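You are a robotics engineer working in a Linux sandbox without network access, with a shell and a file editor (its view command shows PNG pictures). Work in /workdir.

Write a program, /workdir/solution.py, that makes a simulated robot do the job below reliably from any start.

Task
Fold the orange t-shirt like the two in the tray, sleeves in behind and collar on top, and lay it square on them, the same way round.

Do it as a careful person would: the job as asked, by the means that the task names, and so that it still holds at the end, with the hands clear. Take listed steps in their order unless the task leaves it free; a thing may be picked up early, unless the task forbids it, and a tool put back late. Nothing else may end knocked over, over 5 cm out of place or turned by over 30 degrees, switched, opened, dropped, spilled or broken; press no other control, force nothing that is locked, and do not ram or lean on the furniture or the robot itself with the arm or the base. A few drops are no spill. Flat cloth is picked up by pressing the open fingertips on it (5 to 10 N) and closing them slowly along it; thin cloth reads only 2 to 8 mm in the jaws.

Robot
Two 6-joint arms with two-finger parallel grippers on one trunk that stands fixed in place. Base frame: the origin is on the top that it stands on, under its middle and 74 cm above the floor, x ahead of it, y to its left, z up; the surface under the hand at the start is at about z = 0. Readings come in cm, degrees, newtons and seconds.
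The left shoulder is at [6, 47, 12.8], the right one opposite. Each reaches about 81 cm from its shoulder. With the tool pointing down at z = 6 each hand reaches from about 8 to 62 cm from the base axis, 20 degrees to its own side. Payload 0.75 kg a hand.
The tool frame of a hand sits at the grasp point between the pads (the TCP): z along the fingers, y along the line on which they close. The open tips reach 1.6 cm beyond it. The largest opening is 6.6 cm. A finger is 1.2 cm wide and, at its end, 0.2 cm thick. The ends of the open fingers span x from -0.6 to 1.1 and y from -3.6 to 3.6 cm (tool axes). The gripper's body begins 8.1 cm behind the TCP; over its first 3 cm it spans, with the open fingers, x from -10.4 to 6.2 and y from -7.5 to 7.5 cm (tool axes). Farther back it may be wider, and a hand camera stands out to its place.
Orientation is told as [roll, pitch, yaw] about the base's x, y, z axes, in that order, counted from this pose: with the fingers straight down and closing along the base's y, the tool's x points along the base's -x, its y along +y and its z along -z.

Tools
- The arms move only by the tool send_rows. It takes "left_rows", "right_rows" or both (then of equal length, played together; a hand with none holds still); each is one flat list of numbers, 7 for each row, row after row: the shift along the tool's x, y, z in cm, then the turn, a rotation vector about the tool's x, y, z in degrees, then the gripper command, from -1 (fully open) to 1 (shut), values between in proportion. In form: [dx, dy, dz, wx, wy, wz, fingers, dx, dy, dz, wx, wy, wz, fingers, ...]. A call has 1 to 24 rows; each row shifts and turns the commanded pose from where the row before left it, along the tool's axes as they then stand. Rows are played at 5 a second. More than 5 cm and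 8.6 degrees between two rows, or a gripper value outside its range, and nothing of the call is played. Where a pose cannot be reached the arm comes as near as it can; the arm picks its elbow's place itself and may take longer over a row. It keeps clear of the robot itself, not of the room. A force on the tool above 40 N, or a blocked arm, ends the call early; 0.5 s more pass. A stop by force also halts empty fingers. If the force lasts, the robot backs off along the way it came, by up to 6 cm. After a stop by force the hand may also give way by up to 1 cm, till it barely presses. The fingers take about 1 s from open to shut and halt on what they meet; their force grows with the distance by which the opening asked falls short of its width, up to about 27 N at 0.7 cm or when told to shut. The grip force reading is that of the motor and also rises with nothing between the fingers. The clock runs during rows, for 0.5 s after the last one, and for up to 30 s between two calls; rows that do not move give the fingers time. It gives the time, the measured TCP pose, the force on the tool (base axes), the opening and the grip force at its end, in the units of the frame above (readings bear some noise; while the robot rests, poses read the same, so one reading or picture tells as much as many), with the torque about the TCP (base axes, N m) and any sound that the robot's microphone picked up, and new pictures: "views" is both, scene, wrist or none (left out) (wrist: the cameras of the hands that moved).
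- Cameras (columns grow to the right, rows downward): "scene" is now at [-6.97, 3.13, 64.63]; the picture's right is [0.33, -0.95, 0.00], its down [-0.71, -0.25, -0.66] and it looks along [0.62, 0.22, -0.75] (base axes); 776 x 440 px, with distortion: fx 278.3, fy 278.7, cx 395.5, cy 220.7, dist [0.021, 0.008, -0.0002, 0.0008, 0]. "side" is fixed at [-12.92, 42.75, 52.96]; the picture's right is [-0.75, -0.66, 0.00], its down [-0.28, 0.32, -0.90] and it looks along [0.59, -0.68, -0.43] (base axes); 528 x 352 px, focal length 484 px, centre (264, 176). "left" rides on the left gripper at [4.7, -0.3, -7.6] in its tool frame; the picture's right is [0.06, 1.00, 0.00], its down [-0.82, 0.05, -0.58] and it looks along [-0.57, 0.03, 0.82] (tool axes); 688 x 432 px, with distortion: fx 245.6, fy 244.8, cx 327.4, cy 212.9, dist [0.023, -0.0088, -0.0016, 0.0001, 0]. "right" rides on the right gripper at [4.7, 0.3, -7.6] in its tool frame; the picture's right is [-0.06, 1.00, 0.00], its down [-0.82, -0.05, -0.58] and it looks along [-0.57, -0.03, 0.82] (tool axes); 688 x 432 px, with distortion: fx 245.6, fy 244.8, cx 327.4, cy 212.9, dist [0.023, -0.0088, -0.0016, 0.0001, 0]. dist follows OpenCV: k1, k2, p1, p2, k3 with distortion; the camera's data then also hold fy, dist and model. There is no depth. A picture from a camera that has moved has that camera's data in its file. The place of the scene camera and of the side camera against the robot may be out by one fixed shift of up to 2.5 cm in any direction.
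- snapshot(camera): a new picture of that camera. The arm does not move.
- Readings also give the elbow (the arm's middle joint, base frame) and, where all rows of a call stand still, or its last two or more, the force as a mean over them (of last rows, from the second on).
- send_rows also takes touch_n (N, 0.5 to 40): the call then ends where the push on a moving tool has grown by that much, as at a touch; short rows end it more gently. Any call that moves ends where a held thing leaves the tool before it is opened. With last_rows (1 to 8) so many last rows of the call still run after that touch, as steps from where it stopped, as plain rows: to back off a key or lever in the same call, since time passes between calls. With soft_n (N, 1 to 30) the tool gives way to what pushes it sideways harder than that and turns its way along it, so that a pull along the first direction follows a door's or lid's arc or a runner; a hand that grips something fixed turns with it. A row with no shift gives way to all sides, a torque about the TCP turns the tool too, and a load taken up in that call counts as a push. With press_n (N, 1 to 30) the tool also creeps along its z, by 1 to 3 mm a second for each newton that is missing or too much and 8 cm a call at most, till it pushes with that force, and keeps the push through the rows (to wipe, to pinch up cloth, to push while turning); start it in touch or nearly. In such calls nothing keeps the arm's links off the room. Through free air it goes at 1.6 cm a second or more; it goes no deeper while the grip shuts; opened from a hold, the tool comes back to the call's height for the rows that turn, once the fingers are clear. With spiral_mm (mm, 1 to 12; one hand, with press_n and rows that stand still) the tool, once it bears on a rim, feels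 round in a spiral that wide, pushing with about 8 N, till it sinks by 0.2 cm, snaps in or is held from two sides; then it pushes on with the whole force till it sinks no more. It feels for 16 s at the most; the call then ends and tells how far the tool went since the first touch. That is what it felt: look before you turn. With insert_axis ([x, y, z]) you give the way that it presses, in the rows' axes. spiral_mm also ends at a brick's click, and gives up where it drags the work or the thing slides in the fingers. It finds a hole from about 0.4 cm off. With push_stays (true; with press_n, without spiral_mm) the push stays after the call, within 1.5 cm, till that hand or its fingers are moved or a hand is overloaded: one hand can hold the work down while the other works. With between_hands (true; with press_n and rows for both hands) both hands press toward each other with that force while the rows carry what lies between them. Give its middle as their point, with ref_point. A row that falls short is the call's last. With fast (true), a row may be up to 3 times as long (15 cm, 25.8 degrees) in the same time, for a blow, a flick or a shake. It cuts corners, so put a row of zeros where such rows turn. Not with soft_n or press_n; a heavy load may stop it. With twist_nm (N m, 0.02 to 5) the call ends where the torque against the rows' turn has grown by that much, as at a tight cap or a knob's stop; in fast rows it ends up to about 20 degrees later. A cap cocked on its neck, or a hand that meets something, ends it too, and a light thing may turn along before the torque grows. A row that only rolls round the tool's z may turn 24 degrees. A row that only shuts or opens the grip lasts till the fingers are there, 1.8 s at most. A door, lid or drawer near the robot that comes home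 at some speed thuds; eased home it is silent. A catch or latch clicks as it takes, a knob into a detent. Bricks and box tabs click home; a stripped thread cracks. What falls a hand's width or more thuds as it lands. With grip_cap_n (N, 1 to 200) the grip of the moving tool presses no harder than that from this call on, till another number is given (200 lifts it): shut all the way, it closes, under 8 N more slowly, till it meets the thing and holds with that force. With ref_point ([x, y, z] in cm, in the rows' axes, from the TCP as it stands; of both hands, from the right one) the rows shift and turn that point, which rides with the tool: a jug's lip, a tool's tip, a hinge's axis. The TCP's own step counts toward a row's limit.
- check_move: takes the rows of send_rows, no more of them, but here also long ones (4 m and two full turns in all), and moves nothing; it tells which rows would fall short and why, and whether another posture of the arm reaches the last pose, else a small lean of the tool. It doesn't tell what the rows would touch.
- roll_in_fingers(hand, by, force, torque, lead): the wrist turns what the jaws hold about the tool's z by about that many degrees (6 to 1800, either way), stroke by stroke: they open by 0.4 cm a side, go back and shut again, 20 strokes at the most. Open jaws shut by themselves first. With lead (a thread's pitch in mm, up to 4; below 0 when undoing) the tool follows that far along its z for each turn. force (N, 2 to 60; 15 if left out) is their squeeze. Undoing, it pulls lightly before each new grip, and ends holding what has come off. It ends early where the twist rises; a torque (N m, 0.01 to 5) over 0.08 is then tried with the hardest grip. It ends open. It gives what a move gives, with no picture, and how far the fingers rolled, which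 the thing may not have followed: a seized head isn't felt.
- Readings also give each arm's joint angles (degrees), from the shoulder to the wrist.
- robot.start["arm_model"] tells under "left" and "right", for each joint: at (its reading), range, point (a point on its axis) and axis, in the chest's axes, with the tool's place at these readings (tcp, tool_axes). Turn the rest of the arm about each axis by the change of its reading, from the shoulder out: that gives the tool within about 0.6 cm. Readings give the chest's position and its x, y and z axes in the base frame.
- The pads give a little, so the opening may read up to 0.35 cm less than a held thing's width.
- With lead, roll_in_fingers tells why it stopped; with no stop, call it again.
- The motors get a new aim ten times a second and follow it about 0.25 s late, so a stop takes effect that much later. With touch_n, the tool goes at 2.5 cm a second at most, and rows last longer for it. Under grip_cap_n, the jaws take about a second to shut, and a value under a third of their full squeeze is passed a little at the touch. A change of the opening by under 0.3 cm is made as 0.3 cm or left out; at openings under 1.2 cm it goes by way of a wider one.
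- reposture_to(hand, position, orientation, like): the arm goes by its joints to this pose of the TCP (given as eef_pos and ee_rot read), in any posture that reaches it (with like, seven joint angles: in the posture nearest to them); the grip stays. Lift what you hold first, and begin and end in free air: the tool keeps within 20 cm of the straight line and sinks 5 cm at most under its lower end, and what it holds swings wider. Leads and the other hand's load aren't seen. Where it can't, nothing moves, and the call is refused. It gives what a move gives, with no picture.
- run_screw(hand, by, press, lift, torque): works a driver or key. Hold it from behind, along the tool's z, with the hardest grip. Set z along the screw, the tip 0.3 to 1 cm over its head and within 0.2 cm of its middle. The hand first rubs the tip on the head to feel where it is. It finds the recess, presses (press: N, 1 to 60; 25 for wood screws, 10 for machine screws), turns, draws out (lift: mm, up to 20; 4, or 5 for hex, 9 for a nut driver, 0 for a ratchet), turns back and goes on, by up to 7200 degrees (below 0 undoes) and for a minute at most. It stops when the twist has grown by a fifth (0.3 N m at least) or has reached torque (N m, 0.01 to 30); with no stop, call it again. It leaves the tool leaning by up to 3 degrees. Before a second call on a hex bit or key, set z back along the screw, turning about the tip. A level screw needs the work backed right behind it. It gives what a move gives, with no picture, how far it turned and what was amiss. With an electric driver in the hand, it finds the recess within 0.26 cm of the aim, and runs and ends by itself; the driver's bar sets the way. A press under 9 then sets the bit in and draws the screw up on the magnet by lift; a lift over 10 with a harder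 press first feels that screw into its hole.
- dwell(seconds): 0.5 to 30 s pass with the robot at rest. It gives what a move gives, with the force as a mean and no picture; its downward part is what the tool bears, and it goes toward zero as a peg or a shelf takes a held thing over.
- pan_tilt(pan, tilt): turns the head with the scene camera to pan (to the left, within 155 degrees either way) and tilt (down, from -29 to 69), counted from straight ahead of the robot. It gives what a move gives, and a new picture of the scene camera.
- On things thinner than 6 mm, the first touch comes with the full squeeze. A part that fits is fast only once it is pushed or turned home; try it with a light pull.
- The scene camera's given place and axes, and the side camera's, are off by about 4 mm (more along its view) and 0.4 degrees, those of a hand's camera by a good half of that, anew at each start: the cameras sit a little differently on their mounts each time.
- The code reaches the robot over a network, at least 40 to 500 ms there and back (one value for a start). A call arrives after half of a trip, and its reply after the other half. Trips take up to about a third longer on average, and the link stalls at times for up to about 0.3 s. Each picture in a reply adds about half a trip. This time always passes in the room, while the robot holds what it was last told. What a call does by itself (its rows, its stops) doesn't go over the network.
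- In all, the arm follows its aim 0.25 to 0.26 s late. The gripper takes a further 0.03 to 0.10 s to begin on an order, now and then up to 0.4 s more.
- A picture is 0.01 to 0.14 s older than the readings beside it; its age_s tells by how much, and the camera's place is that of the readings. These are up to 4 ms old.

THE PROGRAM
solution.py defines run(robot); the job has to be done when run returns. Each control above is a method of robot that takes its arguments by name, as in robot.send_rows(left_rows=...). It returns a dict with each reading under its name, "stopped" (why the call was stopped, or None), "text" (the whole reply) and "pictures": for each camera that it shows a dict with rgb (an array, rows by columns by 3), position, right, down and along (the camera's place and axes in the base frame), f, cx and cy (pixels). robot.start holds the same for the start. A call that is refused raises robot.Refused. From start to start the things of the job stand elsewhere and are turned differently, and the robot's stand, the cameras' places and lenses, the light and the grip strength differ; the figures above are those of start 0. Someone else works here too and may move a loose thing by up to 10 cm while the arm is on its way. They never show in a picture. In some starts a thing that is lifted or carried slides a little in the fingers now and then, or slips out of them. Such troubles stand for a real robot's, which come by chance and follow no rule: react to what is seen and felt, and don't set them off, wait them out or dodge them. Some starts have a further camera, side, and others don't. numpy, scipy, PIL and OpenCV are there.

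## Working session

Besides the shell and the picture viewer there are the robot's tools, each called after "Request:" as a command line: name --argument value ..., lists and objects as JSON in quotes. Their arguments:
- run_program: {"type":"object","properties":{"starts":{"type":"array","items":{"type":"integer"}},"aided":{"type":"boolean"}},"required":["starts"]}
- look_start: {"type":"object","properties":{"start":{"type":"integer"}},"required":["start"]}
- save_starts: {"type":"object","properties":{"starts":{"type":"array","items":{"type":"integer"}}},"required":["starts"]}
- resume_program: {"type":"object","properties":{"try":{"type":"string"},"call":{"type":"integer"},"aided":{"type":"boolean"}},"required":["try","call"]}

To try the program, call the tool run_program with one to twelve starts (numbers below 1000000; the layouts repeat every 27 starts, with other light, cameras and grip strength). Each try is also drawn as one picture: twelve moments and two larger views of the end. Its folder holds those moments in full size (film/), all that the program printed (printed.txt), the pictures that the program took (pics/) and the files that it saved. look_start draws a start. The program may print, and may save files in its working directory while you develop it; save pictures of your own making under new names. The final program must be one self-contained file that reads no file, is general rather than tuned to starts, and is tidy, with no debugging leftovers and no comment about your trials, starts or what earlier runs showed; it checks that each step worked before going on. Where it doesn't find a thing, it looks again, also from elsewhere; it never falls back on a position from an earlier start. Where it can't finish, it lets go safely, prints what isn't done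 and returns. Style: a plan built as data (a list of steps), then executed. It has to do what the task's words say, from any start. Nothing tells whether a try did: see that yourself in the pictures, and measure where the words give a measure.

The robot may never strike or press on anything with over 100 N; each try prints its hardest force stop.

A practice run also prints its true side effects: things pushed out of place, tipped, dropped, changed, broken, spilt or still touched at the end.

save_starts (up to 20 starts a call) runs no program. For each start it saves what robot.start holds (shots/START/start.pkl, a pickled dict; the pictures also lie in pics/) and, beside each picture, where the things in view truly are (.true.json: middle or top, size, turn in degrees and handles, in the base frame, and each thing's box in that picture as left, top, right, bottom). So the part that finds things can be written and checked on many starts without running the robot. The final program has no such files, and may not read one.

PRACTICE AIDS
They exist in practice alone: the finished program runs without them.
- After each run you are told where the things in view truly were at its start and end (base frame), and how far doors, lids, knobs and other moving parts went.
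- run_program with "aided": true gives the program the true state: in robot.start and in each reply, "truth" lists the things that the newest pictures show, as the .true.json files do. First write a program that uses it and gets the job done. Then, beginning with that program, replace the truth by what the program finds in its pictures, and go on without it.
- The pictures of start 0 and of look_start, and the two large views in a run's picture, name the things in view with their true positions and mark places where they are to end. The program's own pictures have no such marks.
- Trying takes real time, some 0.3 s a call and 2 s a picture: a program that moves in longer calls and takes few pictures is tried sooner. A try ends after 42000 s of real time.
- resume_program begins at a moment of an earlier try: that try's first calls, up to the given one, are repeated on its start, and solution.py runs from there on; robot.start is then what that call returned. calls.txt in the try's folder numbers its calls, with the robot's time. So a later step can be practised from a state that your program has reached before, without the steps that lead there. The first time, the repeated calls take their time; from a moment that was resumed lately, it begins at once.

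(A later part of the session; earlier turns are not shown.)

```bash
cd /workdir && wc -l src/*.py && cat src/a_base.py src/b_view.py src/c_arms.py
```

```text
   91 src/a_base.py
  136 src/b_view.py
  223 src/c_arms.py
   88 src/d_scene.py
  202 src/e_cloth.py
  207 src/f_paths.py
  409 src/g_job.py
 1356 total
"""Fold the orange t-shirt and lay it on the folded shirts in the tray.

Lengths are in cm and angles in degrees, in the robot's base frame. A shirt's own
frame has its origin between the collar's peaks, v down toward the hem and u across.
"""
from collections import namedtuple
from itertools import combinations

import cv2
import numpy as np
from scipy import ndimage
from scipy.optimize import least_squares, minimize
from scipy.spatial.transform import Rotation


class Setback(Exception):
    """A step did not work out; the state has to be looked at anew."""


# ---------------------------------------------------------------- plane geometry

def way(angle):
    """The unit vector(s) with this heading."""
    return np.stack([np.cos(np.radians(angle)), np.sin(np.radians(angle))], -1)


def heading(vector):
    vector = np.asarray(vector)
    return np.degrees(np.arctan2(vector[..., 1], vector[..., 0]))


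def wrap(angle, about=0):
    return (angle - about + 180) % 360 - 180 + about


def norm(vector):
    return np.sqrt(dot(vector, vector))


def dot(a, b):
    return np.einsum("...i,...i", a, b)


def unit(vector):
    return vector / np.maximum(norm(vector), 1e-9)[..., None]


def at(frame, ahead, aside=0.0):
    """The point so far ahead and to the left in the frame(s) (x, y, heading)."""
    frame = np.asarray(frame, float)
    return (frame[..., :2] + np.asarray(ahead)[..., None] * way(frame[..., 2])
            + np.asarray(aside)[..., None] * way(frame[..., 2] + 90))


def placed(frame, points):
    """All of these local points, for each of the frames."""
    points = np.asarray(points, float)
    return at(np.asarray(frame, float)[..., None, :], points[:, 0], points[:, 1])


def local(frame, points):
    offset = np.asarray(points) - frame[..., :2]
    return np.stack([dot(offset, way(frame[..., 2])), dot(offset, way(frame[..., 2] + 90))], -1)


def grid(*axes):
    """Every combination of the values on these axes, one to a row."""
    return np.stack(np.meshgrid(*axes, indexing="ij"), -1).reshape(-1, len(axes)).astype(float)


def border(polygon, spacing, closed=True):
    """Points along a counter-clockwise polygon, and the outward normals there."""
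    polygon = np.asarray(polygon, float)
    points, normals = [], []
    for a, b in zip(polygon if closed else polygon[:-1], np.roll(polygon, -1, 0)):
        count = int(np.ceil(norm(b - a) / spacing))
        points += list(np.linspace(a, b, count, endpoint=False))
        normals += [way(heading(b - a) - 90)] * count
    return np.array(points), np.array(normals)


def covering(polygon, spacing):
    """Points all over a polygon that is nearly convex."""
    middle = np.mean(polygon, 0)
    return np.vstack([border(middle + share * (polygon - middle), spacing)[0] for share in (1, 0.65, 0.25)])


def box(back, front, half_width):
    return [(back, -half_width), (front, -half_width), (front, half_width), (back, half_width)]


# ---------------------------------------------------------------- pictures

CELL = 0.25
MAP_ORIGIN = np.array([-25.0, -72.0])
MAP = np.stack(np.meshgrid(np.arange(400), np.arange(576), indexing="ij"), -1) * CELL + MAP_ORIGIN


def project(picture, points, error):
    """Where points show in a picture whose camera is off its given place by this error (shift, turn)."""
    rays = np.asarray(points, float) - picture["position"] - error[:3]
    rays = rays @ Rotation.from_rotvec(error[3:], degrees=True).as_matrix()
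    depth = np.maximum(rays @ np.asarray(picture["along"]), 1e-3)
    x, y = rays @ np.asarray(picture["right"]) / depth, rays @ np.asarray(picture["down"]) / depth
    k1, k2, p1, p2, k3 = picture.get("dist", np.zeros(5))
    r2 = x * x + y * y
    radial = 1 + r2 * (k1 + r2 * (k2 + r2 * k3))
    column = x * radial + 2 * p1 * x * y + p2 * (r2 + 2 * x * x)
    row = y * radial + p1 * (r2 + 2 * y * y) + 2 * p2 * x * y
    return np.stack([picture["cx"] + picture["f"] * column,
                     picture["cy"] + picture.get("fy", picture["f"]) * row], -1)


def from_above(picture, error, height):
    """The picture redrawn on the map, true to scale for what lies at this height."""
    pixels = project(picture, np.dstack([MAP, np.full(MAP.shape[:2], height)]), error).astype(np.float32)
    return cv2.remap(np.asarray(picture["rgb"], np.float32), pixels[..., 0], pixels[..., 1], cv2.INTER_LINEAR)


def sample(field, points):
    cells = np.moveaxis((np.asarray(points) - MAP_ORIGIN) / CELL, -1, 0)
    values = ndimage.map_coordinates(np.asarray(field, np.float32), cells.reshape(2, -1), order=1)
    return values.reshape(cells.shape[1:])


def blur(field, sigma):
    return cv2.GaussianBlur(np.asarray(field, np.float32), (0, 0), sigma / CELL)


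def morph(mask, operation, radius):
    size = 2 * int(round(radius / CELL)) + 1
    disc = cv2.getStructuringElement(cv2.MORPH_ELLIPSE, (size, size))
    return cv2.morphologyEx(mask.astype(np.uint8), operation, disc) > 0


def depth_in(mask):
    """How far each cell lies inside the mask; below zero outside of it."""
    inside, outside = (cv2.distanceTransform(m.astype(np.uint8), cv2.DIST_L2, 5) for m in (mask, ~mask))
    return (np.minimum(inside, 999) - np.minimum(outside, 999)) * CELL


def area(mask):
    return mask.sum() * CELL ** 2


def largest(mask, within=True):
    """The connected part of the mask that has most cells within the other mask."""
    labels, count = ndimage.label(mask)
    sizes = np.bincount(labels[mask & within], minlength=count + 1)
    return mask & (labels == sizes.argmax())


def hull(mask):
    filled = np.zeros(mask.shape, np.uint8)
    if mask.any():
        cv2.fillConvexPoly(filled, cv2.convexHull(cv2.findNonZero(mask.astype(np.uint8))), 1)
    return filled > 0


def channels(image):
    return np.moveaxis(blur(image, 0.2), -1, 0)


def warm_mask(image):
    red, green, blue = channels(image)
    return (red > 45) & (red - blue > 0.13 * red) & (green > 0.85 * blue) & (green < 1.04 * red)


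def green_mask(image):
    """What is greener than the wooden top is anywhere, whatever the colour of the light."""
    red, green, blue = channels(image)
    wood = warm_mask(image) & (norm(MAP - (20, -8)) < 25)
    limit = np.percentile(np.r_[green[wood] / red[wood], 0.9], 98) + 0.05
    return morph((green > limit * red) & (green > 0.54 * (red + blue)) & (green > np.maximum(1.03 * blue, 50)),
                 cv2.MORPH_OPEN, 0.5)


class Palette:
    """Tells orange cloth from the wooden top in the light of this room.

    Strong light pales the cloth to the colour of the wood, but for a given level of
    green it stays the redder of the two, so the wood's red is learnt level by level.
    """

    def __init__(self, image):
        red, green, _ = channels(image)
        warm = warm_mask(image) & (norm(MAP - (15, 0)) < 55)
        vivid = np.median(green[warm] / red[warm]) - 0.2
        cloth = hull(largest(morph(warm & (green < vivid * red), cv2.MORPH_CLOSE, 2)))
        wood = warm & ~morph(cloth, cv2.MORPH_DILATE, 2.5)
        bins = (green[wood] // 4).astype(int)
        levels = np.flatnonzero(np.bincount(bins, minlength=1) > 60)
        levels = levels[levels > 22]
        self.greens = np.r_[0, levels * 4 + 2, 256]
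        self.reds = np.r_[0, [np.percentile(red[wood][bins == level], 45) for level in levels], 256]

    def orange_mask(self, image):
        red, green, blue = channels(image)
        wood_red = np.interp(green, self.greens, self.reds)
        excess, brightest = red - wood_red, min(np.percentile(red, 99.8) + 10, 255)
        redness = excess / np.maximum(np.minimum(0.54 * wood_red, 0.8 * (brightest - wood_red)), 6)
        tinted = warm_mask(image) & ((red > 1.25 * blue) | (excess > 7))
        orange = morph(tinted & (redness > 0.5), cv2.MORPH_OPEN, 0.3)
        sure = morph(orange & ((redness > 0.9) | (excess > 14)), cv2.MORPH_OPEN, 0.75)
        orange &= morph(sure, cv2.MORPH_DILATE, 1.5)
        return orange | morph(orange, cv2.MORPH_CLOSE, 5) & (red > 249)


def refine(score, guess):
    """The frame near the guess with the highest score, and that score."""
    simplex = guess + np.vstack([np.zeros(3), np.diag([0.5, 0.5, 3.0])])
    best = minimize(lambda frame: -score(frame), guess, method="Nelder-Mead",
                    options={"initial_simplex": simplex, "xatol": 0.03, "fatol": 1e-3})
    return best.x, -best.fun


def fit_outline(field, polygon, guesses):
    """The frame in which the polygon best borders a region of high values, and how well it does."""
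    points, normals = border(polygon, 0.8)

    def contrast(frames, distance=0.6):
        inner, outer = (sample(field, placed(frames, points + side * distance * normals)) for side in (-1, 1))
        return (inner - outer).mean(-1)

    return refine(contrast, guesses[np.argmax(contrast(guesses) + contrast(guesses, 1.2))])


# ---------------------------------------------------------------- arms
# A hand's key is (x, y, z, yaw, lean, tilt, give in yaw, in lean, in tilt): where its
# fingertips are, how it should stand, and how readily each angle yields to the arm's limits.
# The jaws close across the yaw; lean points the fingers along the yaw, tilt to its left.

HANDS = ("left", "right")
BOTH = np.array([True, True])
SHOULDERS = np.array([[6, 47, 12.8], [6, -47, 12.8]])
UPPER_ARM, FOREARM, WRIST_TO_TIP, TCP_TO_TIP, WIDEST = 30.6, 30.0, 21.6, 1.6, 6.6
HAND_BALLS = np.array([[0, 0, -2.5, 2.0], [0, 0, -6.5, 2.8], [0, 5.3, -10, 2.8], [0, -5.3, -10, 2.8],
                       [-8.7, 0, -13, 3.6], [2.5, 0, -11, 4.0], [0, 0, -16, 4.2], [0, 0, -21.6, 4.5]])
FREE, LOOSE, STEADY, CLOSE, LEVEL = (90, 35, 35), (25, 35, 35), (15, 25, 20), (8, 20, 12), (8, 20, 1.5)
PARKED = np.array([[26, 39, 33, -40, 0, 0, *FREE], [26, -39, 33, 40, 0, 0, *FREE]], float)


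def key(xy, z, yaw, lean=0, tilt=0, give=STEADY):
    xy = np.asarray(xy, float)
    return np.stack(np.broadcast_arrays(xy[..., 0], xy[..., 1], z, yaw, lean, tilt, *give), -1)


def alone(hand, hand_key):
    """Keys of both hands, the other one parked."""
    keys = np.stack([hand_key, hand_key], -2)
    keys[..., 1 - hand, :] = PARKED[1 - hand]
    return keys


def at_work(keys):
    """Which hands are not parked."""
    return norm((keys - PARKED)[..., :3]) > 4


def abreast(frame, ahead, z, span, lean=10, tilt=0, give=STEADY):
    """Keys of both hands on either side of the frame's axis; tilt points the fingers ahead."""
    yaw = np.asarray(frame)[..., 2]
    return np.stack([key(at(frame, ahead, side * np.asarray(span) / 2), z, yaw - side * 90, lean, side * tilt, give)
                     for side in (1, -1)], -2)


def tool_axes(angles):
    cy, cl, ct = np.moveaxis(np.cos(np.radians(angles)), -1, 0)
    sy, sl, st = np.moveaxis(np.sin(np.radians(angles)), -1, 0)
    columns = ((-cl, sl * st, -sl * ct), (0 * cl, ct, st), (sl, cl * st, -cl * ct))
    return [np.stack([cy * a - sy * b, sy * a + cy * b, c], -1) for a, b, c in columns]


def strain(tips, angles):
    """By how much each hand oversteps each of its limits (about cm; below zero where it does not)."""
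    x, y, z = tool_axes(angles)
    wrist = tips - WRIST_TO_TIP * z - SHOULDERS
    stretch, radius, bearing = norm(wrist), norm(wrist[..., :2]), heading(wrist)
    cosine = (UPPER_ARM ** 2 + stretch ** 2 - FOREARM ** 2) / (2 * UPPER_ARM * stretch)
    rise = np.arctan2(wrist[..., 2], radius) + np.arccos(np.clip(cosine, -1, 0.97))
    elbow = UPPER_ARM * np.concatenate([np.cos(rise)[..., None] * way(bearing), np.sin(rise)[..., None]], -1)
    forearm = unit(wrist - elbow)
    bend = np.degrees(np.arccos(np.clip(dot(forearm, z), -1, 1)))
    roll = wrap(np.degrees(np.arctan2(-dot(forearm, y), -dot(forearm, x))), angles[..., 0] - bearing)
    hinge = dot(np.cross(forearm, z)[..., :2], way(bearing + 90))

    balls = tips[..., None, :] + HAND_BALLS[:, :3] @ np.stack([x, y, z], -2)
    arm = (wrist + SHOULDERS)[..., None, :] - np.array([[7.0], [14.0]]) * forearm[..., None, :]
    balls, radii = np.concatenate([balls, arm], -2), np.r_[HAND_BALLS[:, 3], 4.5, 4.5]
    post = np.interp(balls[..., 2], (12, 22, 54, 62), (6.8, 4, 4, 8))
    column = np.interp(balls[..., 2], (12, 16, 24, 32), (9.2, 8, 7.5, 3))
    left, right = balls[..., 0, :, :], balls[..., 1, :, :]
    apart = dot(left, left)[..., :, None] + dot(right, right)[..., None, :] - 2 * left @ np.swapaxes(right, -1, -2)
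    meeting = (radii[:, None] + radii - np.sqrt(np.abs(apart))).max((-1, -2))
    return np.stack([stretch - 58, 15 - radius, (13 - np.degrees(rise)) / 3,
                     (bend - 119) / 3, (16 - bend) / 3, -20 * (hinge + 0.2), (np.abs(roll) - 162) / 3,
                     (radii + post - norm(balls[..., :2])).max(-1),
                     (radii + column - norm(balls[..., :2] - SHOULDERS[:, None, :2]))[..., :-2].max(-1),
                     (radii + np.minimum(tips[..., 2:], 6) - balls[..., 2])[..., 2:].max(-1),
                     np.stack([meeting, meeting], -1)], -1)


def postures(keys, rounds=9, guess=None):
    """The feasible angles nearest to those of the keys, their cost, and the strain that is left."""
    tips, wanted, give = keys[..., :3], keys[..., 3:6], keys[..., 6:]

    def residuals(angles):
        both = np.concatenate([(angles - wanted) / give, 4 * np.maximum(strain(tips, angles), 0)], -1)
        return both.reshape(*both.shape[:-2], -1)

    angles = np.array(wanted if guess is None else guess)
    now = residuals(angles)
    trust = np.full(now.shape[:-1], 25.0)
    for _ in range(rounds):
        slopes = np.stack([(residuals(angles + nudge) - now) * 20 for nudge in np.eye(6).reshape(6, 2, 3) / 20], -2)
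        step = -np.linalg.solve(slopes @ np.swapaxes(slopes, -1, -2), slopes @ now[..., None])[..., 0]
        length = np.minimum(norm(step), trust)
        trial = angles + (unit(step) * length[..., None]).reshape(angles.shape)
        then = residuals(trial)
        better = dot(then, then) < dot(now, now)
        angles[better], now[better] = trial[better], then[better]
        trust = np.where(better, np.minimum(1.5 * trust, 25), 0.35 * length)
    return angles, dot(now, now), strain(tips, angles).max((-1, -2))


def effort(*path, between=1):
    """How awkward each of several paths is for the arms; infinite where it cannot be followed."""
    path = np.broadcast_arrays(*path)
    shares = np.arange(between + 1) / (between + 1)
    keys = [a + (b - a) * share for a, b in zip(path, path[1:]) for share in shares] + [path[-1]]
    keys = np.stack(keys)
    angles, cost, left_over = postures(keys)
    midway = strain((keys[1:] + keys[:-1])[..., :3] / 2, (angles[1:] + angles[:-1]) / 2).max((0, -1, -2), initial=0)
    return np.where((left_over.max(0) < 0.7) & (midway < 2), cost.sum(0) / (between + 1), np.inf)


def cheapest(options, bias, cost, batch=120):
    """The least bias + cost and the option that has it, trying those of low bias first."""
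    order = np.argsort(bias)
    least, best = np.inf, options[order[0]]
    for start in range(0, min(len(order), 8 * batch), batch):
        some = order[start:start + batch]
        if bias[some[0]] > least or (np.isfinite(least) and start >= 2 * batch):
            break
        total = bias[some] + cost(options[some])
        if total.min() < least:
            least, best = total.min(), options[some[total.argmin()]]
    return least, best


class Arms:
    """Moves both hands along keys and keeps track of what they were last told."""

    def __init__(self, robot):
        self.robot = robot
        self.reading = robot.start
        self.opening = self.read("gripper_width")
        self.keys = PARKED.copy()
        self.angles, self.trim = self.keys[:, 3:6].copy(), np.zeros((2, 3))
        self.adopt_reading(BOTH)

    def read(self, name):
        return np.array([self.reading[f"{hand}_{name}"] for hand in HANDS], float)

    def rotations(self):
        return Rotation.from_euler("xyz", self.read("ee_rot"), degrees=True).as_matrix() * (-1, 1, -1)

    def tips(self):
        return self.read("eef_pos") + TCP_TO_TIP * self.rotations()[..., 2]

    def holding(self):
        return (self.opening == 0) & (self.read("gripper_width") > 0.11)

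    def adopt_reading(self, hands):
        """Takes these hands to have been told to go where they are."""
        yaw, tilt, lean = Rotation.from_matrix(self.rotations() * (-1, 1, -1)).as_euler("ZXY", degrees=True).T
        self.angles[hands] = np.stack([wrap(yaw, self.angles[:, 0]), -lean, tilt], -1)[hands]
        self.keys[hands] = np.hstack([self.tips(), self.angles, [STEADY, STEADY]])[hands]
        self.trim[hands] = 0

    def park(self, view):
        self.move(PARKED, view=view)
        self.adopt_reading(norm(self.tips() - PARKED[:, :3]) > 1.3)

    def lag(self):
        """What has to be added to the keys for the soft arms to arrive at them."""
        return np.clip(self.trim + self.keys[:, :3] - self.tips(), -2.5, 2.5)

    def move(self, *path, opening=None, trim=0.0, pace=4.6, pause=0, view=False):
        """Follows the keys, at so many cm a row, with the jaws set to the opening."""
        if opening is not None:
            self.opening = np.broadcast_to(opening, 2).astype(float)
        trim = np.broadcast_to(trim, (2, 3))
        poses = [np.hstack([self.keys[:, :3] + self.trim, self.angles])]
        for goal in path or [self.keys]:
            poses += self.leg(poses[-1], goal, trim, pace)
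            self.keys, self.trim, self.angles = goal.copy(), trim.copy(), poses[-1][:, 3:]
        places, rotations = self.tool_poses(np.array(poses + poses[-1:] * pause))
        shifts = np.einsum("nhij,nhi->nhj", rotations[:-1], np.diff(places, axis=0))
        grips = np.broadcast_to(1 - 2 * self.opening / WIDEST, shifts.shape[:2]).clip(-1, 1)
        rows = np.dstack([shifts, self.turns(rotations), grips])
        parts, strained = np.array_split(rows, -(-len(rows) // 24)), ~BOTH
        for part in parts:
            orders = {f"{hand}_rows": part[:, i].ravel().tolist() for i, hand in enumerate(HANDS)}
            if view and part is parts[-1]:
                orders["views"] = "scene"
            self.reading = self.robot.send_rows(**orders)
            if self.reading["stopped"]:
                self.adopt_reading(BOTH)
                raise Setback(self.reading["stopped"])
            strained |= [f"{hand} hand out of reach" in self.reading["text"] for hand in HANDS]
        missed = norm(self.tips() - self.keys[:, :3]) > 3.5
        self.adopt_reading(strained)
        if (strained & missed).any():
            raise Setback("a hand fell short of its place")

    def leg(self, pose, goal, trim, pace):
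        """Poses from this one to the goal, each within one row's limits of the one before."""
        change = goal - self.keys
        if not change[:, 3:].any() and norm(change[:, :3]).max() < 1.5:
            fine = np.array([pose, np.hstack([goal[:, :3] + trim, pose[:, 3:]])])
        else:
            ends, costs, _ = postures(np.array([goal, goal]), 16, guess=[pose[:, 3:], goal[:, 3:6]])
            end = ends[np.argmin(costs + (0, 3))]
            count = int(max(norm(change[:, :3]).max() / 3, np.abs(end - pose[:, 3:]).max() / 8)) + 2
            keys = np.linspace(self.keys, goal, count)
            keys[..., 3:6] = np.linspace(pose[:, 3:], end, count)
            angles = postures(keys, rounds=14)[0]
            angles[0] = pose[:, 3:]
            angles[1:-1] = (angles[:-2] + 2 * angles[1:-1] + angles[2:]) / 4
            fine = np.dstack([keys[..., :3] + np.linspace(self.trim, trim, count), angles])
        fine = ndimage.zoom(fine, (6 - 5 / len(fine), 1, 1), order=1, mode="nearest")
        places, rotations = self.tool_poses(fine)
        rows = np.maximum(norm(np.diff(places, axis=0)) / pace, norm(self.turns(rotations)) / 8.2).max(-1)
        done = np.r_[0, np.cumsum(rows + 1e-6)]
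        marks = np.linspace(0, done[-1], int(np.ceil(done[-1])) + 1)[1:]
        values = [np.interp(marks, done, value) for value in fine.reshape(len(fine), -1).T]
        return list(np.transpose(values).reshape(-1, 2, 6))

    @staticmethod
    def tool_poses(poses):
        rotations = np.stack(tool_axes(poses[..., 3:]), -1)
        return poses[..., :3] - TCP_TO_TIP * rotations[..., 2], rotations

    @staticmethod
    def turns(rotations):
        steps = np.swapaxes(rotations[:-1], -1, -2) @ rotations[1:]
        return Rotation.from_matrix(steps.reshape(-1, 3, 3)).as_rotvec(degrees=True).reshape(-1, 2, 3)
```

```bash
cd /workdir && cat src/d_scene.py src/e_cloth.py
```

```text
# ---------------------------------------------------------------- camera, table and tray
# The frames of the pile and of the tray lie in their middles and head from the collar's end to the fold's.

PILE_LENGTH, PILE_WIDTH, PILE_TOP = 22.9, 18.9, 4.6
PILE_OUTLINE = [(-11.4, 5.4), (-10.3, 2), (-10.3, -2), (-11.4, -5.4), (-9.3, -9.3), (0, -9.3), (11.3, -8.4),
                (11.3, 8.4), (0, 9.3), (-9.3, 9.3)]
FOOT_OUTLINE = [(-2.7, 41.4), (1.7, 37.0), (10.2, 37.0), (16.5, 43.3), (16.5, 52)]
TRAY_OUTLINE = box(-15, 15, 11.75)


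def find_camera_error(picture):
    """How far the head camera is off its given place, from where it sees the arms' feet."""
    light = from_above(picture, np.zeros(6), 0).max(-1)
    dark = blur(np.clip(2 - 2.8 * light / np.median(light[norm(MAP - (20, 0)) < 35]), 0, 1), 0.2)
    points, normals = border(FOOT_OUTLINE, 0.5, closed=False)
    shifts = grid(*[np.arange(-6, 6, 0.15)] * 2)
    places, pixels = [], []
    for mirror in ((1, 1), (1, -1)):
        inner, outer = (sample(dark, shifts[:, None] + (points + side * normals) * mirror) for side in (-0.4, 0.4))
        contrast = (inner - outer).mean(-1)
        if contrast.max() < 0.35:
            return None
        places.append(np.r_[points.mean(0) * mirror, 0])
        pixels.append(project(picture, places[-1] + np.r_[shifts[contrast.argmax()], 0], np.zeros(6)))
    return least_squares(lambda error: np.r_[(project(picture, places, error) - pixels).ravel() / 0.4,
                                             error[:3] / 1.5, error[3:] / 0.3], np.zeros(6)).x


def find_pile(picture, error, known=None):
    """The green shirt's frame; its outline and the seams of its collar tell which way round it lies."""
    image = from_above(picture, error, PILE_TOP - 0.5)
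    green = ndimage.binary_fill_holes(largest(green_mask(image)))
    if area(green) < 0.75 * PILE_LENGTH * PILE_WIDTH:
        return None
    field, nudges = blur(green, 0.3), (-0.5, 0, 0.5)
    frame = fit_outline(field, PILE_OUTLINE, np.r_[MAP[green].mean(0), 0] + grid(nudges, nudges, range(0, 360, 3)))[0]
    shade = np.log(image[..., 0] + 10)
    seams = np.maximum(blur(shade, 0.9) - blur(shade, 0.3), 0)
    ends = frame + grid([0], [0], (0, 180))
    collars = sample(seams, placed(ends, grid(np.arange(-8.5, -3, 0.5), np.arange(-5, 5.1, 0.5)))).mean(-1)
    frame = ends[np.argmax(collars if known is None else way(ends[:, 2]) @ way(known[2]))]
    frame[2] = wrap(frame[2])
    frame, quality = fit_outline(field, PILE_OUTLINE, frame + grid(nudges, nudges, (-3, 0, 3)))
    return frame if quality > 0.55 else None


def find_tray(picture, error, guess, slack):
    """The tray's frame, within the slack (cm) of the guess: a grey rectangle on the wood."""
    red, _, blue = channels(from_above(picture, error, 1.2))
    grey = np.clip(1.3 - (red - blue) / (0.18 * red + 1), 0, 1) * np.clip((235 - blue) / 60, 0, 1)
    steps = np.arange(-slack, slack + 0.1, 0.8)
    frame, quality = fit_outline(blur(grey, 0.25), TRAY_OUTLINE, guess + grid(steps, steps, 4 * steps))
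    return frame if quality > 0.25 else None


def find_table(picture, error, tray):
    """The table's top: the rectangle about the robot at whose edges the wood's colour ends."""
    red, _, blue = channels(from_above(picture, error, 0))
    wooden = blur((red - blue) / (red + 20), 0.4)
    seen = morph((red > 90) & (off_box(tray, MAP, 15, 11.75) > 1), cv2.MORPH_ERODE, 0.5)
    wooden = np.clip(wooden / np.median(wooden[seen & (norm(MAP) < 30)]), 0, 1)
    turns, distances, along = np.arange(90), np.arange(10, 85, 0.5), np.arange(-50, 51, 2)
    frames = grid([0], [0], range(360))[:, None, None]
    points = at(frames, distances[:, None], along)
    values, valid = sample(wooden, points), sample(seen, points) > 0.9
    valid = valid[:, :-4] & valid[:, 4:]
    steps = ((values[:, :-4] - values[:, 4:]) * valid).sum(-1) / (valid.sum(-1) + 10)
    turn = turns[(steps.max(-1) ** 2).reshape(4, 90).sum(0).argmax()]
    top = np.ones(seen.shape, bool)
    for direction in range(turn, 360, 90):
        if steps[direction].max() > 0.12:
            top &= MAP @ way(direction) < distances[2:][steps[direction].argmax()]
    return top


def off_box(frames, points, half_length, half_width):
    """How far the points lie outside of a rectangle about the frame's origin."""
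    beyond = np.abs(local(frames, points)) - (half_length, half_width)
    return norm(np.maximum(beyond, 0)) + np.minimum(beyond.max(-1), 0)


def off_robot(points):
    """How far points on the table are from the camera's post and the arms' feet."""
    x, aside = points[..., 0], np.abs(np.abs(points[..., 1]) - SHOULDERS[0, 1]) - 10
    feet = np.maximum.reduce([x - 16.5, aside, (np.abs(x - 6) - 4.2 + aside) / np.sqrt(2)])
    return np.minimum(norm(points) - 5.5, feet)


# ---------------------------------------------------------------- the shirt

SHIRT_LENGTH, HEM_WIDTH = 43.0, 32.0
SUN_V, SUN_RADIUS, WAVES_V = 13.4, 2.5, 18.1
FOLD_V = 22.6
BULGE = 0.5
DEBUG = []


def yoke(across):
    """How far the shirt's upper edge lies below the collar's peaks, so far from its middle."""
    return np.interp(np.abs(across), (0, 2.5, 5.4, 14.8), (1.2, 1, 0, 4))


def find_print(image, mask):
    """The shirt's frame according to the sun and waves on its chest, or None if they don't show whole."""
    red, green, blue = channels(image)
    pale = (2 * green + blue) / (3 * red + 1)
    ring = way(np.arange(0, 360, 20))

    def rim(middles, width):
        inner, outer = (sample(pale, middles[:, None] + (SUN_RADIUS + side * width) * ring) for side in (-1, 1))
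        return inner - outer

    middles = MAP[(depth_in(hull(mask)) > 0) & (depth_in(green > 0.86 * red) > 1.3)]
    roundness = np.percentile(rim(middles, 1.1), 15, axis=-1)
    if roundness.max(initial=0) < 0.13:
        return None
    middles = middles[norm(middles - middles[roundness.argmax()]) < 1.5]
    frames = np.r_[middles[rim(middles, 0.5).mean(-1).argmax()], 0] + grid([0], [0], range(0, 360, 4))
    spots = placed(frames, grid(np.arange(-1, 1.1, 0.25) + WAVES_V - SUN_V, np.arange(-3.5, 3.6, 0.5)))
    ripple = pale - blur(pale, 0.4)
    strength = sample(blur(np.abs(ripple), 0.4), spots) / roundness.max()
    best = np.sqrt(strength).mean(-1).argmax()
    if np.percentile(strength[best], 20) < 0.03:
        return None
    along_x, along_y = (sample(slope, spots[best]) for slope in np.gradient(ripple))
    down = wrap(np.angle(np.sum((along_x + 1j * along_y) ** 2), deg=True), 2 * frames[best, 2]) / 2
    return np.r_[frames[best, :2] - SUN_V * way(down), down]


def near(points, others, radius=7):
    return norm(points[:, None] - np.reshape(others, (-1, 2))).min(-1, initial=np.inf) < radius


class Cloth:
    """The orange shirt as it is seen from above."""

    def __init__(self, image, mask):
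        self.frame = find_print(image, mask)
        if self.frame is not None:
            mask = mask | (off_box(np.r_[at(self.frame, 15.5), self.frame[2]], MAP, 4.5, 4.5) < 0.5)
        self.mask = largest(blur(ndimage.binary_fill_holes(mask), 0.35) > 0.5)
        self.cells = MAP[self.mask]
        self.middle = self.cells.mean(0)
        self.area = area(self.mask)
        self.edge = self.trace()

    def trace(self):
        """The outline, counter-clockwise, as a point every half centimetre."""
        loops = cv2.findContours(self.mask.astype(np.uint8), cv2.RETR_EXTERNAL, cv2.CHAIN_APPROX_NONE)[0]
        loop = max(loops, key=len)[:, 0, ::-1] * CELL + MAP_ORIGIN
        loop = ndimage.gaussian_filter1d(loop, 1.5, axis=0, mode="wrap")
        run = np.r_[0, np.cumsum(norm(np.diff(loop, axis=0)))]
        return np.stack([np.interp(np.arange(0, run[-1], 0.5), run, values) for values in loop.T], -1)

    def corners(self):
        """Where along the outline it has corners, and the angles inside them."""
        before, after = (np.roll(self.edge, shift, 0) - self.edge for shift in (8, -8))
        angles = (heading(before) - heading(after)) % 360
        places = np.flatnonzero((angles == ndimage.minimum_filter1d(angles, 11, mode="wrap")) & (angles < 140))
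        return places, angles[places]

    def inside(self, point, radius=3.8):
        """The middle of the cloth that lies within this radius of a point of its edge."""
        return self.cells[norm(self.cells - point) < radius].mean(0)

    def corner_pairs(self, held):
        """Pairs of corners to hang the shirt from, each with a penalty.

        Sharp corners far apart along one side serve best, and better than those that were last held.
        """
        places, angles = self.corners()
        points = self.edge[places]
        stale = near(points, held)
        for pair in map(list, combinations(range(len(points)), 2)):
            gap = points[pair[1]] - points[pair[0]]
            share = np.mean(local(np.r_[points[pair[0]], heading(gap)], self.cells)[:, 1] > 0)
            penalty = (angles[pair].sum() / 20 + (0, 3, 30)[stale[pair].sum()] + 12 * min(share, 1 - share)
                       + max(28 - norm(gap * (0.8, 1)), 0))
            yield penalty, points[pair]

    def hem(self, held):
        """The two ends of the hem, a straight edge between two parallel sides; None if it doesn't lie open."""
        places = self.corners()[0]
        best, least = None, 5.5
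        for first, last in grid(places, places).astype(int):
            stretch = np.roll(self.edge, -first, 0)[:(last - first) % len(self.edge) + 1]
            ends = stretch[[0, -1]]
            width, inward = norm(ends[1] - ends[0]), np.r_[ends.mean(0), heading(ends[1] - ends[0]) + 90]
            if not 23 < width < 35 or (self.frame is not None and local(self.frame, inward[:2])[0] < 31):
                continue
            bow = np.abs(local(inward, stretch)[:, 0] + 0.7).mean()
            starts = grid((4, 8, 12, 15), [0])
            widths = np.r_[width, self.extent(inward, starts, 90) + self.extent(inward, starts, -90)]
            fault = (bow / 1.1) ** 2 + np.mean(((widths + 1 - HEM_WIDTH) / 2.8) ** 2)
            if self.frame is not None:
                fault /= 1.5
            elif self.area < 1200:
                fault += (1, 3, 7)[near(ends, held).sum()]
            if fault < least:
                best, least = ends, fault
        return best

    def extent(self, frame, starts, direction, convex=False):
        """How far the cloth goes on from each of these local points in a local direction."""
        steps = np.arange(0, 45, CELL)
        rays = placed(frame, starts)[:, None] + steps[:, None] * way(frame[2] + direction)
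        return steps[(sample(hull(self.mask) if convex else self.mask, rays) < 0.5).argmax(-1)]

    def flat(self, tolerance):
        """The shirt's frame if it lies front up with its outline true within the tolerance, else None."""
        if self.frame is None:
            return None
        frame, levels = self.frame, np.arange(24, 35)
        for _ in range(3):
            left, right = (self.extent(frame, grid(levels, [0]), side) for side in (90, -90))
            slope, offset = np.polyfit(levels - SUN_V, (left - right) / 2, 1)
            frame = self.turned(frame[2] - self.frame[2] + np.degrees(np.clip(slope, -0.3, 0.3)))
        sleeves = [self.extent(frame, grid([9, 12, 15], [0]), side).max() for side in (90, -90)]
        length = 20 + self.extent(frame, grid([20], [-11, 11]), 0).min()
        flaws = (HEM_WIDTH - 0.5 - (left + right).min(), (left + right).max() - HEM_WIDTH - 2, abs(offset) / 2,
                 (SHIRT_LENGTH - 1.5 - length) / 2, (19.5 - min(sleeves)) / 2.5, self.yoke_flaw(frame) / 2)
        DEBUG[:] = flaws
        return frame if max(flaws) < tolerance else None

    def halved(self):
        """The shirt's frame and length if it lies front up with its lower half behind, else None."""
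        if self.frame is None:
            return None
        body = self.cells[np.abs(local(self.frame, self.cells)[:, 1]) < 12]
        turns = np.arange(-25, 25.1, 0.5)
        frame = self.turned(turns[np.ptp(body @ way(self.frame[2] + turns).T, axis=0).argmin()])
        top, length = np.percentile(local(frame, body)[:, 0], (0, 100))
        sides = [self.extent(frame, grid([8, 13, 18], [0]), side, convex=True).min() for side in (90, -90)]
        square = abs(length - FOLD_V - 0.7) < 1.7 and abs(top) < 3 and min(sides) > 11.5
        neck, misshape = self.neck(np.r_[at(frame, 11), frame[2]])
        return (frame, length) if square and self.yoke_flaw(frame) < 2 and abs(neck) < 1.8 and misshape < 0.7 else None

    def neck(self, frame):
        """How far to the left of the frame's axis the collar lies, and by how much its outline is out of shape."""
        across, shifts = np.arange(-7, 7.1, 0.5), np.arange(-4, 4.1, CELL)
        tops = np.array([self.extent(frame, grid([0], across + shift), 180) + yoke(across) for shift in shifts])
        misshape = (tops - 0.7 * np.outer(tops @ across / (across @ across), across)).std(-1)
        return shifts[misshape.argmin()], misshape.min()

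    def margins(self, pile):
        """How far the cloth passes the pile's left and right side, its fold and its collar, all along each."""
        stations = np.arange(-7, 7.1)
        sides = [self.extent(pile, grid(stations + 1, [0]), side) - PILE_WIDTH / 2 - BULGE for side in (90, -90)]
        fold, top = (self.extent(pile, grid([0], -stations), end) - PILE_LENGTH / 2 for end in (0, 180))
        return np.array(sides + [fold - BULGE, top + yoke(stations) - CELL])

    def untidiness(self, pile):
        """The ways in which the folded shirt differs from the pile under it, as shares of what is allowed."""
        if self.frame is None or abs(wrap(self.frame[2] - pile[2])) > 25:
            return {"place": np.inf, "shape": np.inf}
        margins, (neck, misshape) = self.margins(pile), self.neck(pile)
        edges = np.median(margins, -1)
        DEBUG[:] = *edges, margins.max(), (margins.T - edges).max(), margins.min(), neck, misshape
        return {"place": max(np.abs(edges).max() / 2.2, np.abs(edges[::2] + edges[1::2]).max() / 2.5),
                "shape": max(margins.max() / 1.7, (margins.T - edges).max() / 1.8, -margins.min() / 3.2,
                             abs(neck) / 2.2, misshape / 0.7)}

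    def yoke_flaw(self, frame):
        """By how much the collar and the shoulders fall short of their outline."""
        across = np.arange(-10, 10.1)
        return (10 - self.extent(frame, grid([10], across), 180) - yoke(across).clip(0.5)).max() - 1

    def turned(self, angle):
        """The print's frame, turned about the print."""
        frame = np.r_[at(self.frame, SUN_V), self.frame[2] + angle]
        return np.r_[at(frame, -SUN_V), frame[2]]


def find_cloth(picture, error, palette, table):
    image = from_above(picture, error, 0.7)
    mask = largest(ndimage.binary_fill_holes(palette.orange_mask(image)), table)
    return Cloth(image, mask) if area(mask & table) > 80 else None


def find_packet(picture, error, palette, tray, loft=1.0):
    """The shirt where it lies on the pile, thickest at its fold; all that looks warm in front of the tray is of it."""
    camera = np.asarray(picture["position"])
    image = from_above(picture, error, PILE_TOP + loft * (1 + 0.07 * local(tray, MAP)[..., 0].clip(-11, 11)))
    behind = camera[:2] + (MAP - camera[:2]) * camera[2] / (camera[2] - PILE_TOP - loft)
    in_front = off_box(tray, behind, 15, 11.75) < -1
    mask = palette.orange_mask(image) | morph(warm_mask(image) & ~green_mask(image) & in_front, cv2.MORPH_OPEN, 0.5)
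    mask = largest(ndimage.binary_fill_holes(mask), in_front)
    return Cloth(image, mask) if area(mask) > 80 else None
```

```bash
cd /workdir && cat src/f_paths.py
```

```text
# ---------------------------------------------------------------- paths of the hands
# Each function gives the keys of one movement, for one frame or for many at once. A pair's frame
# lies between the two hands, and its side is 1 or -1 as the cloth is to lie ahead of them or behind.

HEM_SPAN, SIDE_SPAN = 27.5, 15.0
SIDE_U, SHOULDER_GRIP_V, FOLD_GRIP_INSET = 9.3, 6.0, 2.4
HANDS_V = (SHOULDER_GRIP_V - FOLD_GRIP_INSET) / 2


def raised(keys, height):
    """These keys so much higher, except for a hand that is parked."""
    keys = keys.copy()
    keys[..., 2] += height * at_work(keys)
    return keys


def outward(hand, points):
    return heading(points - SHOULDERS[hand, :2])


def pair_frame(left, right):
    return np.r_[(left + right) / 2, wrap(heading(left - right) - 90)]


def crosswise(frame, ahead, collar):
    """The frame of a pair of hands that stand along a shirt; collar is 1 with the left hand at that end, else -1."""
    return np.concatenate([at(frame, ahead), wrap(frame[..., 2:3] + 90 * collar)], -1)


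def trailing(hand, frame):
    """One hand hangs the shirt up and lays it along the frame's axis."""
    stops = ((at(frame, -22), 53, 45), (at(frame, -24), 46, 35), (at(frame, 23), 1.5, 0))
    return [alone(hand, key(point, z, outward(hand, point), lean, give=FREE)) for point, z, lean in stops]


def spreading(frame, side, length, span):
    """Both hands hang the shirt up by two corners and draw it out over this length."""
    start = length - np.where(side > 0, 10, 4)
    return [abreast(frame, side * ahead, z, span, 10, side * tilt, give) for ahead, z, tilt, give in
            ((start, 50, 0, LOOSE), (length, 41, 0, LOOSE), (4, 4, 10, STEADY), (0, 1.2, 20, STEADY))]


def halving(frame, side, span):
    """Both hands hang the shirt up by the line of its fold and lay it down, the collar to that side."""
    return [abreast(frame, side * ahead, z, span, 10, side * tilt) for ahead, z, tilt in
            ((24, 26, 0), (22, 21, 0), (0, 1.8, 35))]


def side_pinch(frame, side, span):
    """Both hands stand on the line along which one side of the halved shirt is to be folded."""
    return abreast(frame, -side * SIDE_U, 0, span, 22, 0, LEVEL)


def zigzag(frame, side, collar, span, outward_by=0, turn=0):
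    """Both hands lay the far side on the pile, turn back over it and end with the held side tucked under.

    The far side can be laid farther outward, and turned about the middle of its fold. The hand
    at the fold's end has the stiffer cloth, so it is carried a little higher and farther back.
    """
    keys, fold_hand = [], int(collar > 0)
    for ahead, z, tilt, share in ((-5.6, 31, 0, 1), (11.9, 17, 0, 1), (2.6, 9.6, 18, 0.45), (-6.7, 3, 35, 0)):
        fold = at(frame, side * (PILE_WIDTH / 2 + share * outward_by))
        fold = np.concatenate([fold, frame[..., 2:] + share * turn], -1)
        keys.append(abreast(fold, side * (ahead - PILE_WIDTH / 2), PILE_TOP + z, span, 22, side * tilt, CLOSE))
        keys[-1][..., fold_hand, :2] -= side * 1.3 * (1 - share) * way(frame[..., 2])
        keys[-1][..., fold_hand, 2] += share
    return keys


def patting(frame, ahead, span, z):
    """Both hands press one side of the folded shirt down and rise again."""
    return [abreast(frame, ahead, PILE_TOP + height, span, 41 - 1.1 * span, 0, CLOSE) for height in (8, z, 8)]


def tray_route(start, goal, delay, bow):
    """Frames of the tray on a way that bulges by the bow; with a delay above 1 it turns late, below 1 early."""
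    turn = wrap(goal[2] - start[2])
    return [np.concatenate([start[:2] + share * (goal - start)[:2] + np.sqrt(4 * share * (1 - share)) * bow,
                            start[2] + turn * share ** np.asarray(delay)[..., None]], -1)
            for share in np.linspace(0, 1, 11)]


def trailed(route, rim):
    """Where the tray really goes: it swings in behind the hand at this rim, as far as the soft grip lets it."""
    frames, grip = route[:1], (way(rim) * (15, 11.75)).T
    for frame in route[1:]:
        hand, tail = at(frame, *grip), at(frames[-1], *(-8 * way(rim).T))
        angle = frame[:, 2] + wrap(heading(hand - tail) - rim - frame[:, 2]).clip(-12, 12)
        frames.append(np.c_[at(np.c_[hand, angle], *-grip), angle])
    return frames


def hauling(hand, route, rim, flip):
    """One hand leads the tray by the middle of the rim that faces this way."""
    reach, yaw = np.where(rim % 180 == 0, 14.85, 11.6), route[0][..., 2] + rim + 90 * flip
    yaw = wrap(yaw, outward(hand, route[0][..., :2])) - route[0][..., 2]
    return [alone(hand, key(frame[..., :2] + reach[..., None] * way(frame[..., 2] + rim), 0.3,
                            frame[..., 2] + yaw, 0, 10 * flip, (2, 8, 5))) for frame in route]


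# ---------------------------------------------------------------- choosing places

FLAT_SPOTS = covering([(-2, -15), (22, -15), (30, -22), (40, -14), (40, 14), (30, 22), (22, 15), (-2, 15)], 6)
HALVED_SPOTS = covering([(-2, -15), (11, -23), (22, -14), (22, 14), (11, 23), (-2, 15)], 5)
TRAILED_SPOTS = covering(box(-26, 26, 9), 6)
TRAY_RIM = border(TRAY_OUTLINE, 3)[0]
WORK_SPOT = np.array([30.0, 0.0])


def crowding(room, frames, spots, mirror=(1, 1), margin=2.0):
    """A penalty for each frame in which these spots come too near the edge of the free room."""
    points = spots * np.stack(np.broadcast_arrays(*mirror), -1)[..., None, :]
    free = sample(room, at(frames[..., None, :3], points[..., 0], points[..., 1]))
    return (np.maximum(margin - free, 0) ** 2).sum(-1)


def scraping(trays):
    """A penalty for each of these frames of the tray in which it comes near the robot."""
    return 10 * np.maximum(2 - off_robot(placed(trays, TRAY_RIM)).min(-1), 0) ** 3


def best_of(candidates, what):
    """The cheapest of several (cost, choice) pairs."""
    cost, choice = min(candidates, key=lambda candidate: candidate[0])
    if not np.isfinite(cost):
        raise Setback(f"the arms have no way to {what}")
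    return choice


def reach_pair(points):
    """The frame in which the two hands best reach these two points on the table."""
    frames = np.array([pair_frame(*points), pair_frame(*points[::-1])])
    span = norm(points[0] - points[1])
    return cheapest(frames, (frames[:, 2] / 45) ** 2, lambda some: effort(abreast(some, 0, 0, span, 10, 0, LEVEL)))


def place_trail(room, hand):
    options = grid(range(14, 48, 4), range(-28, 29, 4), range(-180, 180, 15))
    bias = (crowding(room, options, TRAILED_SPOTS) + (norm(options[:, :2] - WORK_SPOT) / 8) ** 2
            + 8 * way(options[:, 2])[:, 0] ** 2)
    return cheapest(options, bias, lambda some: effort(*trailing(hand, some)))


def place_spread(room, sides, span):
    options = grid(range(6, 60, 2), range(-28, 29, 4), range(-75, 76, 15), sides, (42, 46, 50))
    options = options[norm(at(options, 20 * options[:, 3]) - WORK_SPOT) < 22]
    side, length = options[:, 3:].T
    swept = grid((0.6, 0.8, 1), range(-15, 16, 5))
    hanging = at(options[:, None], (side * length)[:, None] * swept[:, 0], swept[:, 1])
    bias = (crowding(room, options, FLAT_SPOTS, (side, max(span / 34, 1)), 1.0) + 2.5 * (50 - length)
            + 2 * crowding(room, options, grid([0], (-span / 2, span / 2)), margin=4.5)
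            + 2 * (np.maximum(3 - off_robot(hanging), 0) ** 2).sum(-1)
            + (at(options, 20 * side)[:, 1] / 7) ** 2 + (options[:, 2] / 35) ** 2 + 60 * (side < 0))

    def cost(some):
        regrip = effort(abreast(some, -some[:, 3], 0, span, 10, 0, LEVEL))
        retreat = abreast(some, -3 * some[:, 3], 3, span, 10, 20 * some[:, 3])
        return effort(*spreading(some, some[:, 3], some[:, 4], span), retreat) + regrip.clip(0, 40)

    return cheapest(options, bias, cost)


def place_halved(room, side, collar, span):
    options = grid(range(10, 50, 3), range(-32, 33, 3), range(-90, 91, 15))
    shirts = np.c_[at(options, side * FOLD_V), options[:, 2] + 90 + 90 * side]
    options = np.c_[options, crosswise(shirts, SHOULDER_GRIP_V + SIDE_SPAN / 2, collar)]
    options = options[np.abs(options[:, 5]) < 70]
    bias = (crowding(room, options, HALVED_SPOTS, (side, 1), 3.0) + (norm(options[:, 3:5] - WORK_SPOT) / 8) ** 2
            + (options[:, 2] / 60) ** 2 + (options[:, 5] / 40) ** 2)

    def cost(some):
        later = [effort(side_pinch(some[:, 3:], either, SIDE_SPAN)) for either in (1, -1)]
        path = halving(some, side, span) + [abreast(some, -3 * side, 8, span, 10, 35 * side)]
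        return effort(*path) + np.minimum(*later) + np.maximum(*later).clip(0, 30) / 3

    return cheapest(options, bias, cost)


def laying_effort(piles, collar, sides):
    """How awkward it is to lay the shirt on piles that lie like these, from the better side and the worse."""
    efforts = [effort(*zigzag(crosswise(piles, HANDS_V, collar), side, collar, SIDE_SPAN)) for side in sides]
    return np.min(efforts, 0) + np.max(efforts, 0).clip(0, 30) / 3


def place_tray(room, tray, collar, sides=(1, -1)):
    options = grid(range(22, 40, 3), range(-26, 27, 4), np.arange(-60, 61, 10) - 90 * collar)
    bias = (5 * crowding(room, options, TRAY_RIM) + (norm(options[:, :2] - tray[:2]) / 5) ** 2
            + (wrap(options[:, 2] - tray[2]) / 22) ** 2 + np.maximum(20 - np.abs(options[:, 1]), 0))
    return cheapest(options, bias, lambda some: laying_effort(some, collar, sides), batch=40)


def choose_haul(room, hand, tray, pile, goal, whim):
    def route(some):
        return tray_route(tray, goal, some[..., 2], some[..., 3:])

    options = grid((0, 90, 180, 270), (1, -1), (0.5, 1, 2.5), (-3, 0, 3), (-3, 0, 3))
    pushed = np.maximum(-way(tray[2] + options[:, 0]) @ (goal - tray)[:2], 0)
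    gap = off_box(pile, placed(tray, way(options[:, 0]) * (15, 11.75)), PILE_LENGTH / 2, PILE_WIDTH / 2)
    really = trailed(route(options), options[:, 0])
    bias = (sum(crowding(room, frames, TRAY_RIM, margin=1.0) + scraping(frames) for frames in route(options) + really)
            + (wrap(really[-1][:, 2] - goal[2]) / 4) ** 2
            + np.abs(np.log(options[:, 2])) + norm(options[:, 3:]) + pushed / 10 + 6 * (options[:, 0] == 180)
            + 12 * (3.5 - gap).clip(0, 2) ** 2 + whim(len(options)) + np.repeat(whim(8), len(options) // 8))
    cost, option = cheapest(options, bias, lambda some: effort(*hauling(hand, route(some)[::2], *some.T[:2]), between=0))
    return cost, (route(option), hauling(hand, route(option), *option[:2]))
```

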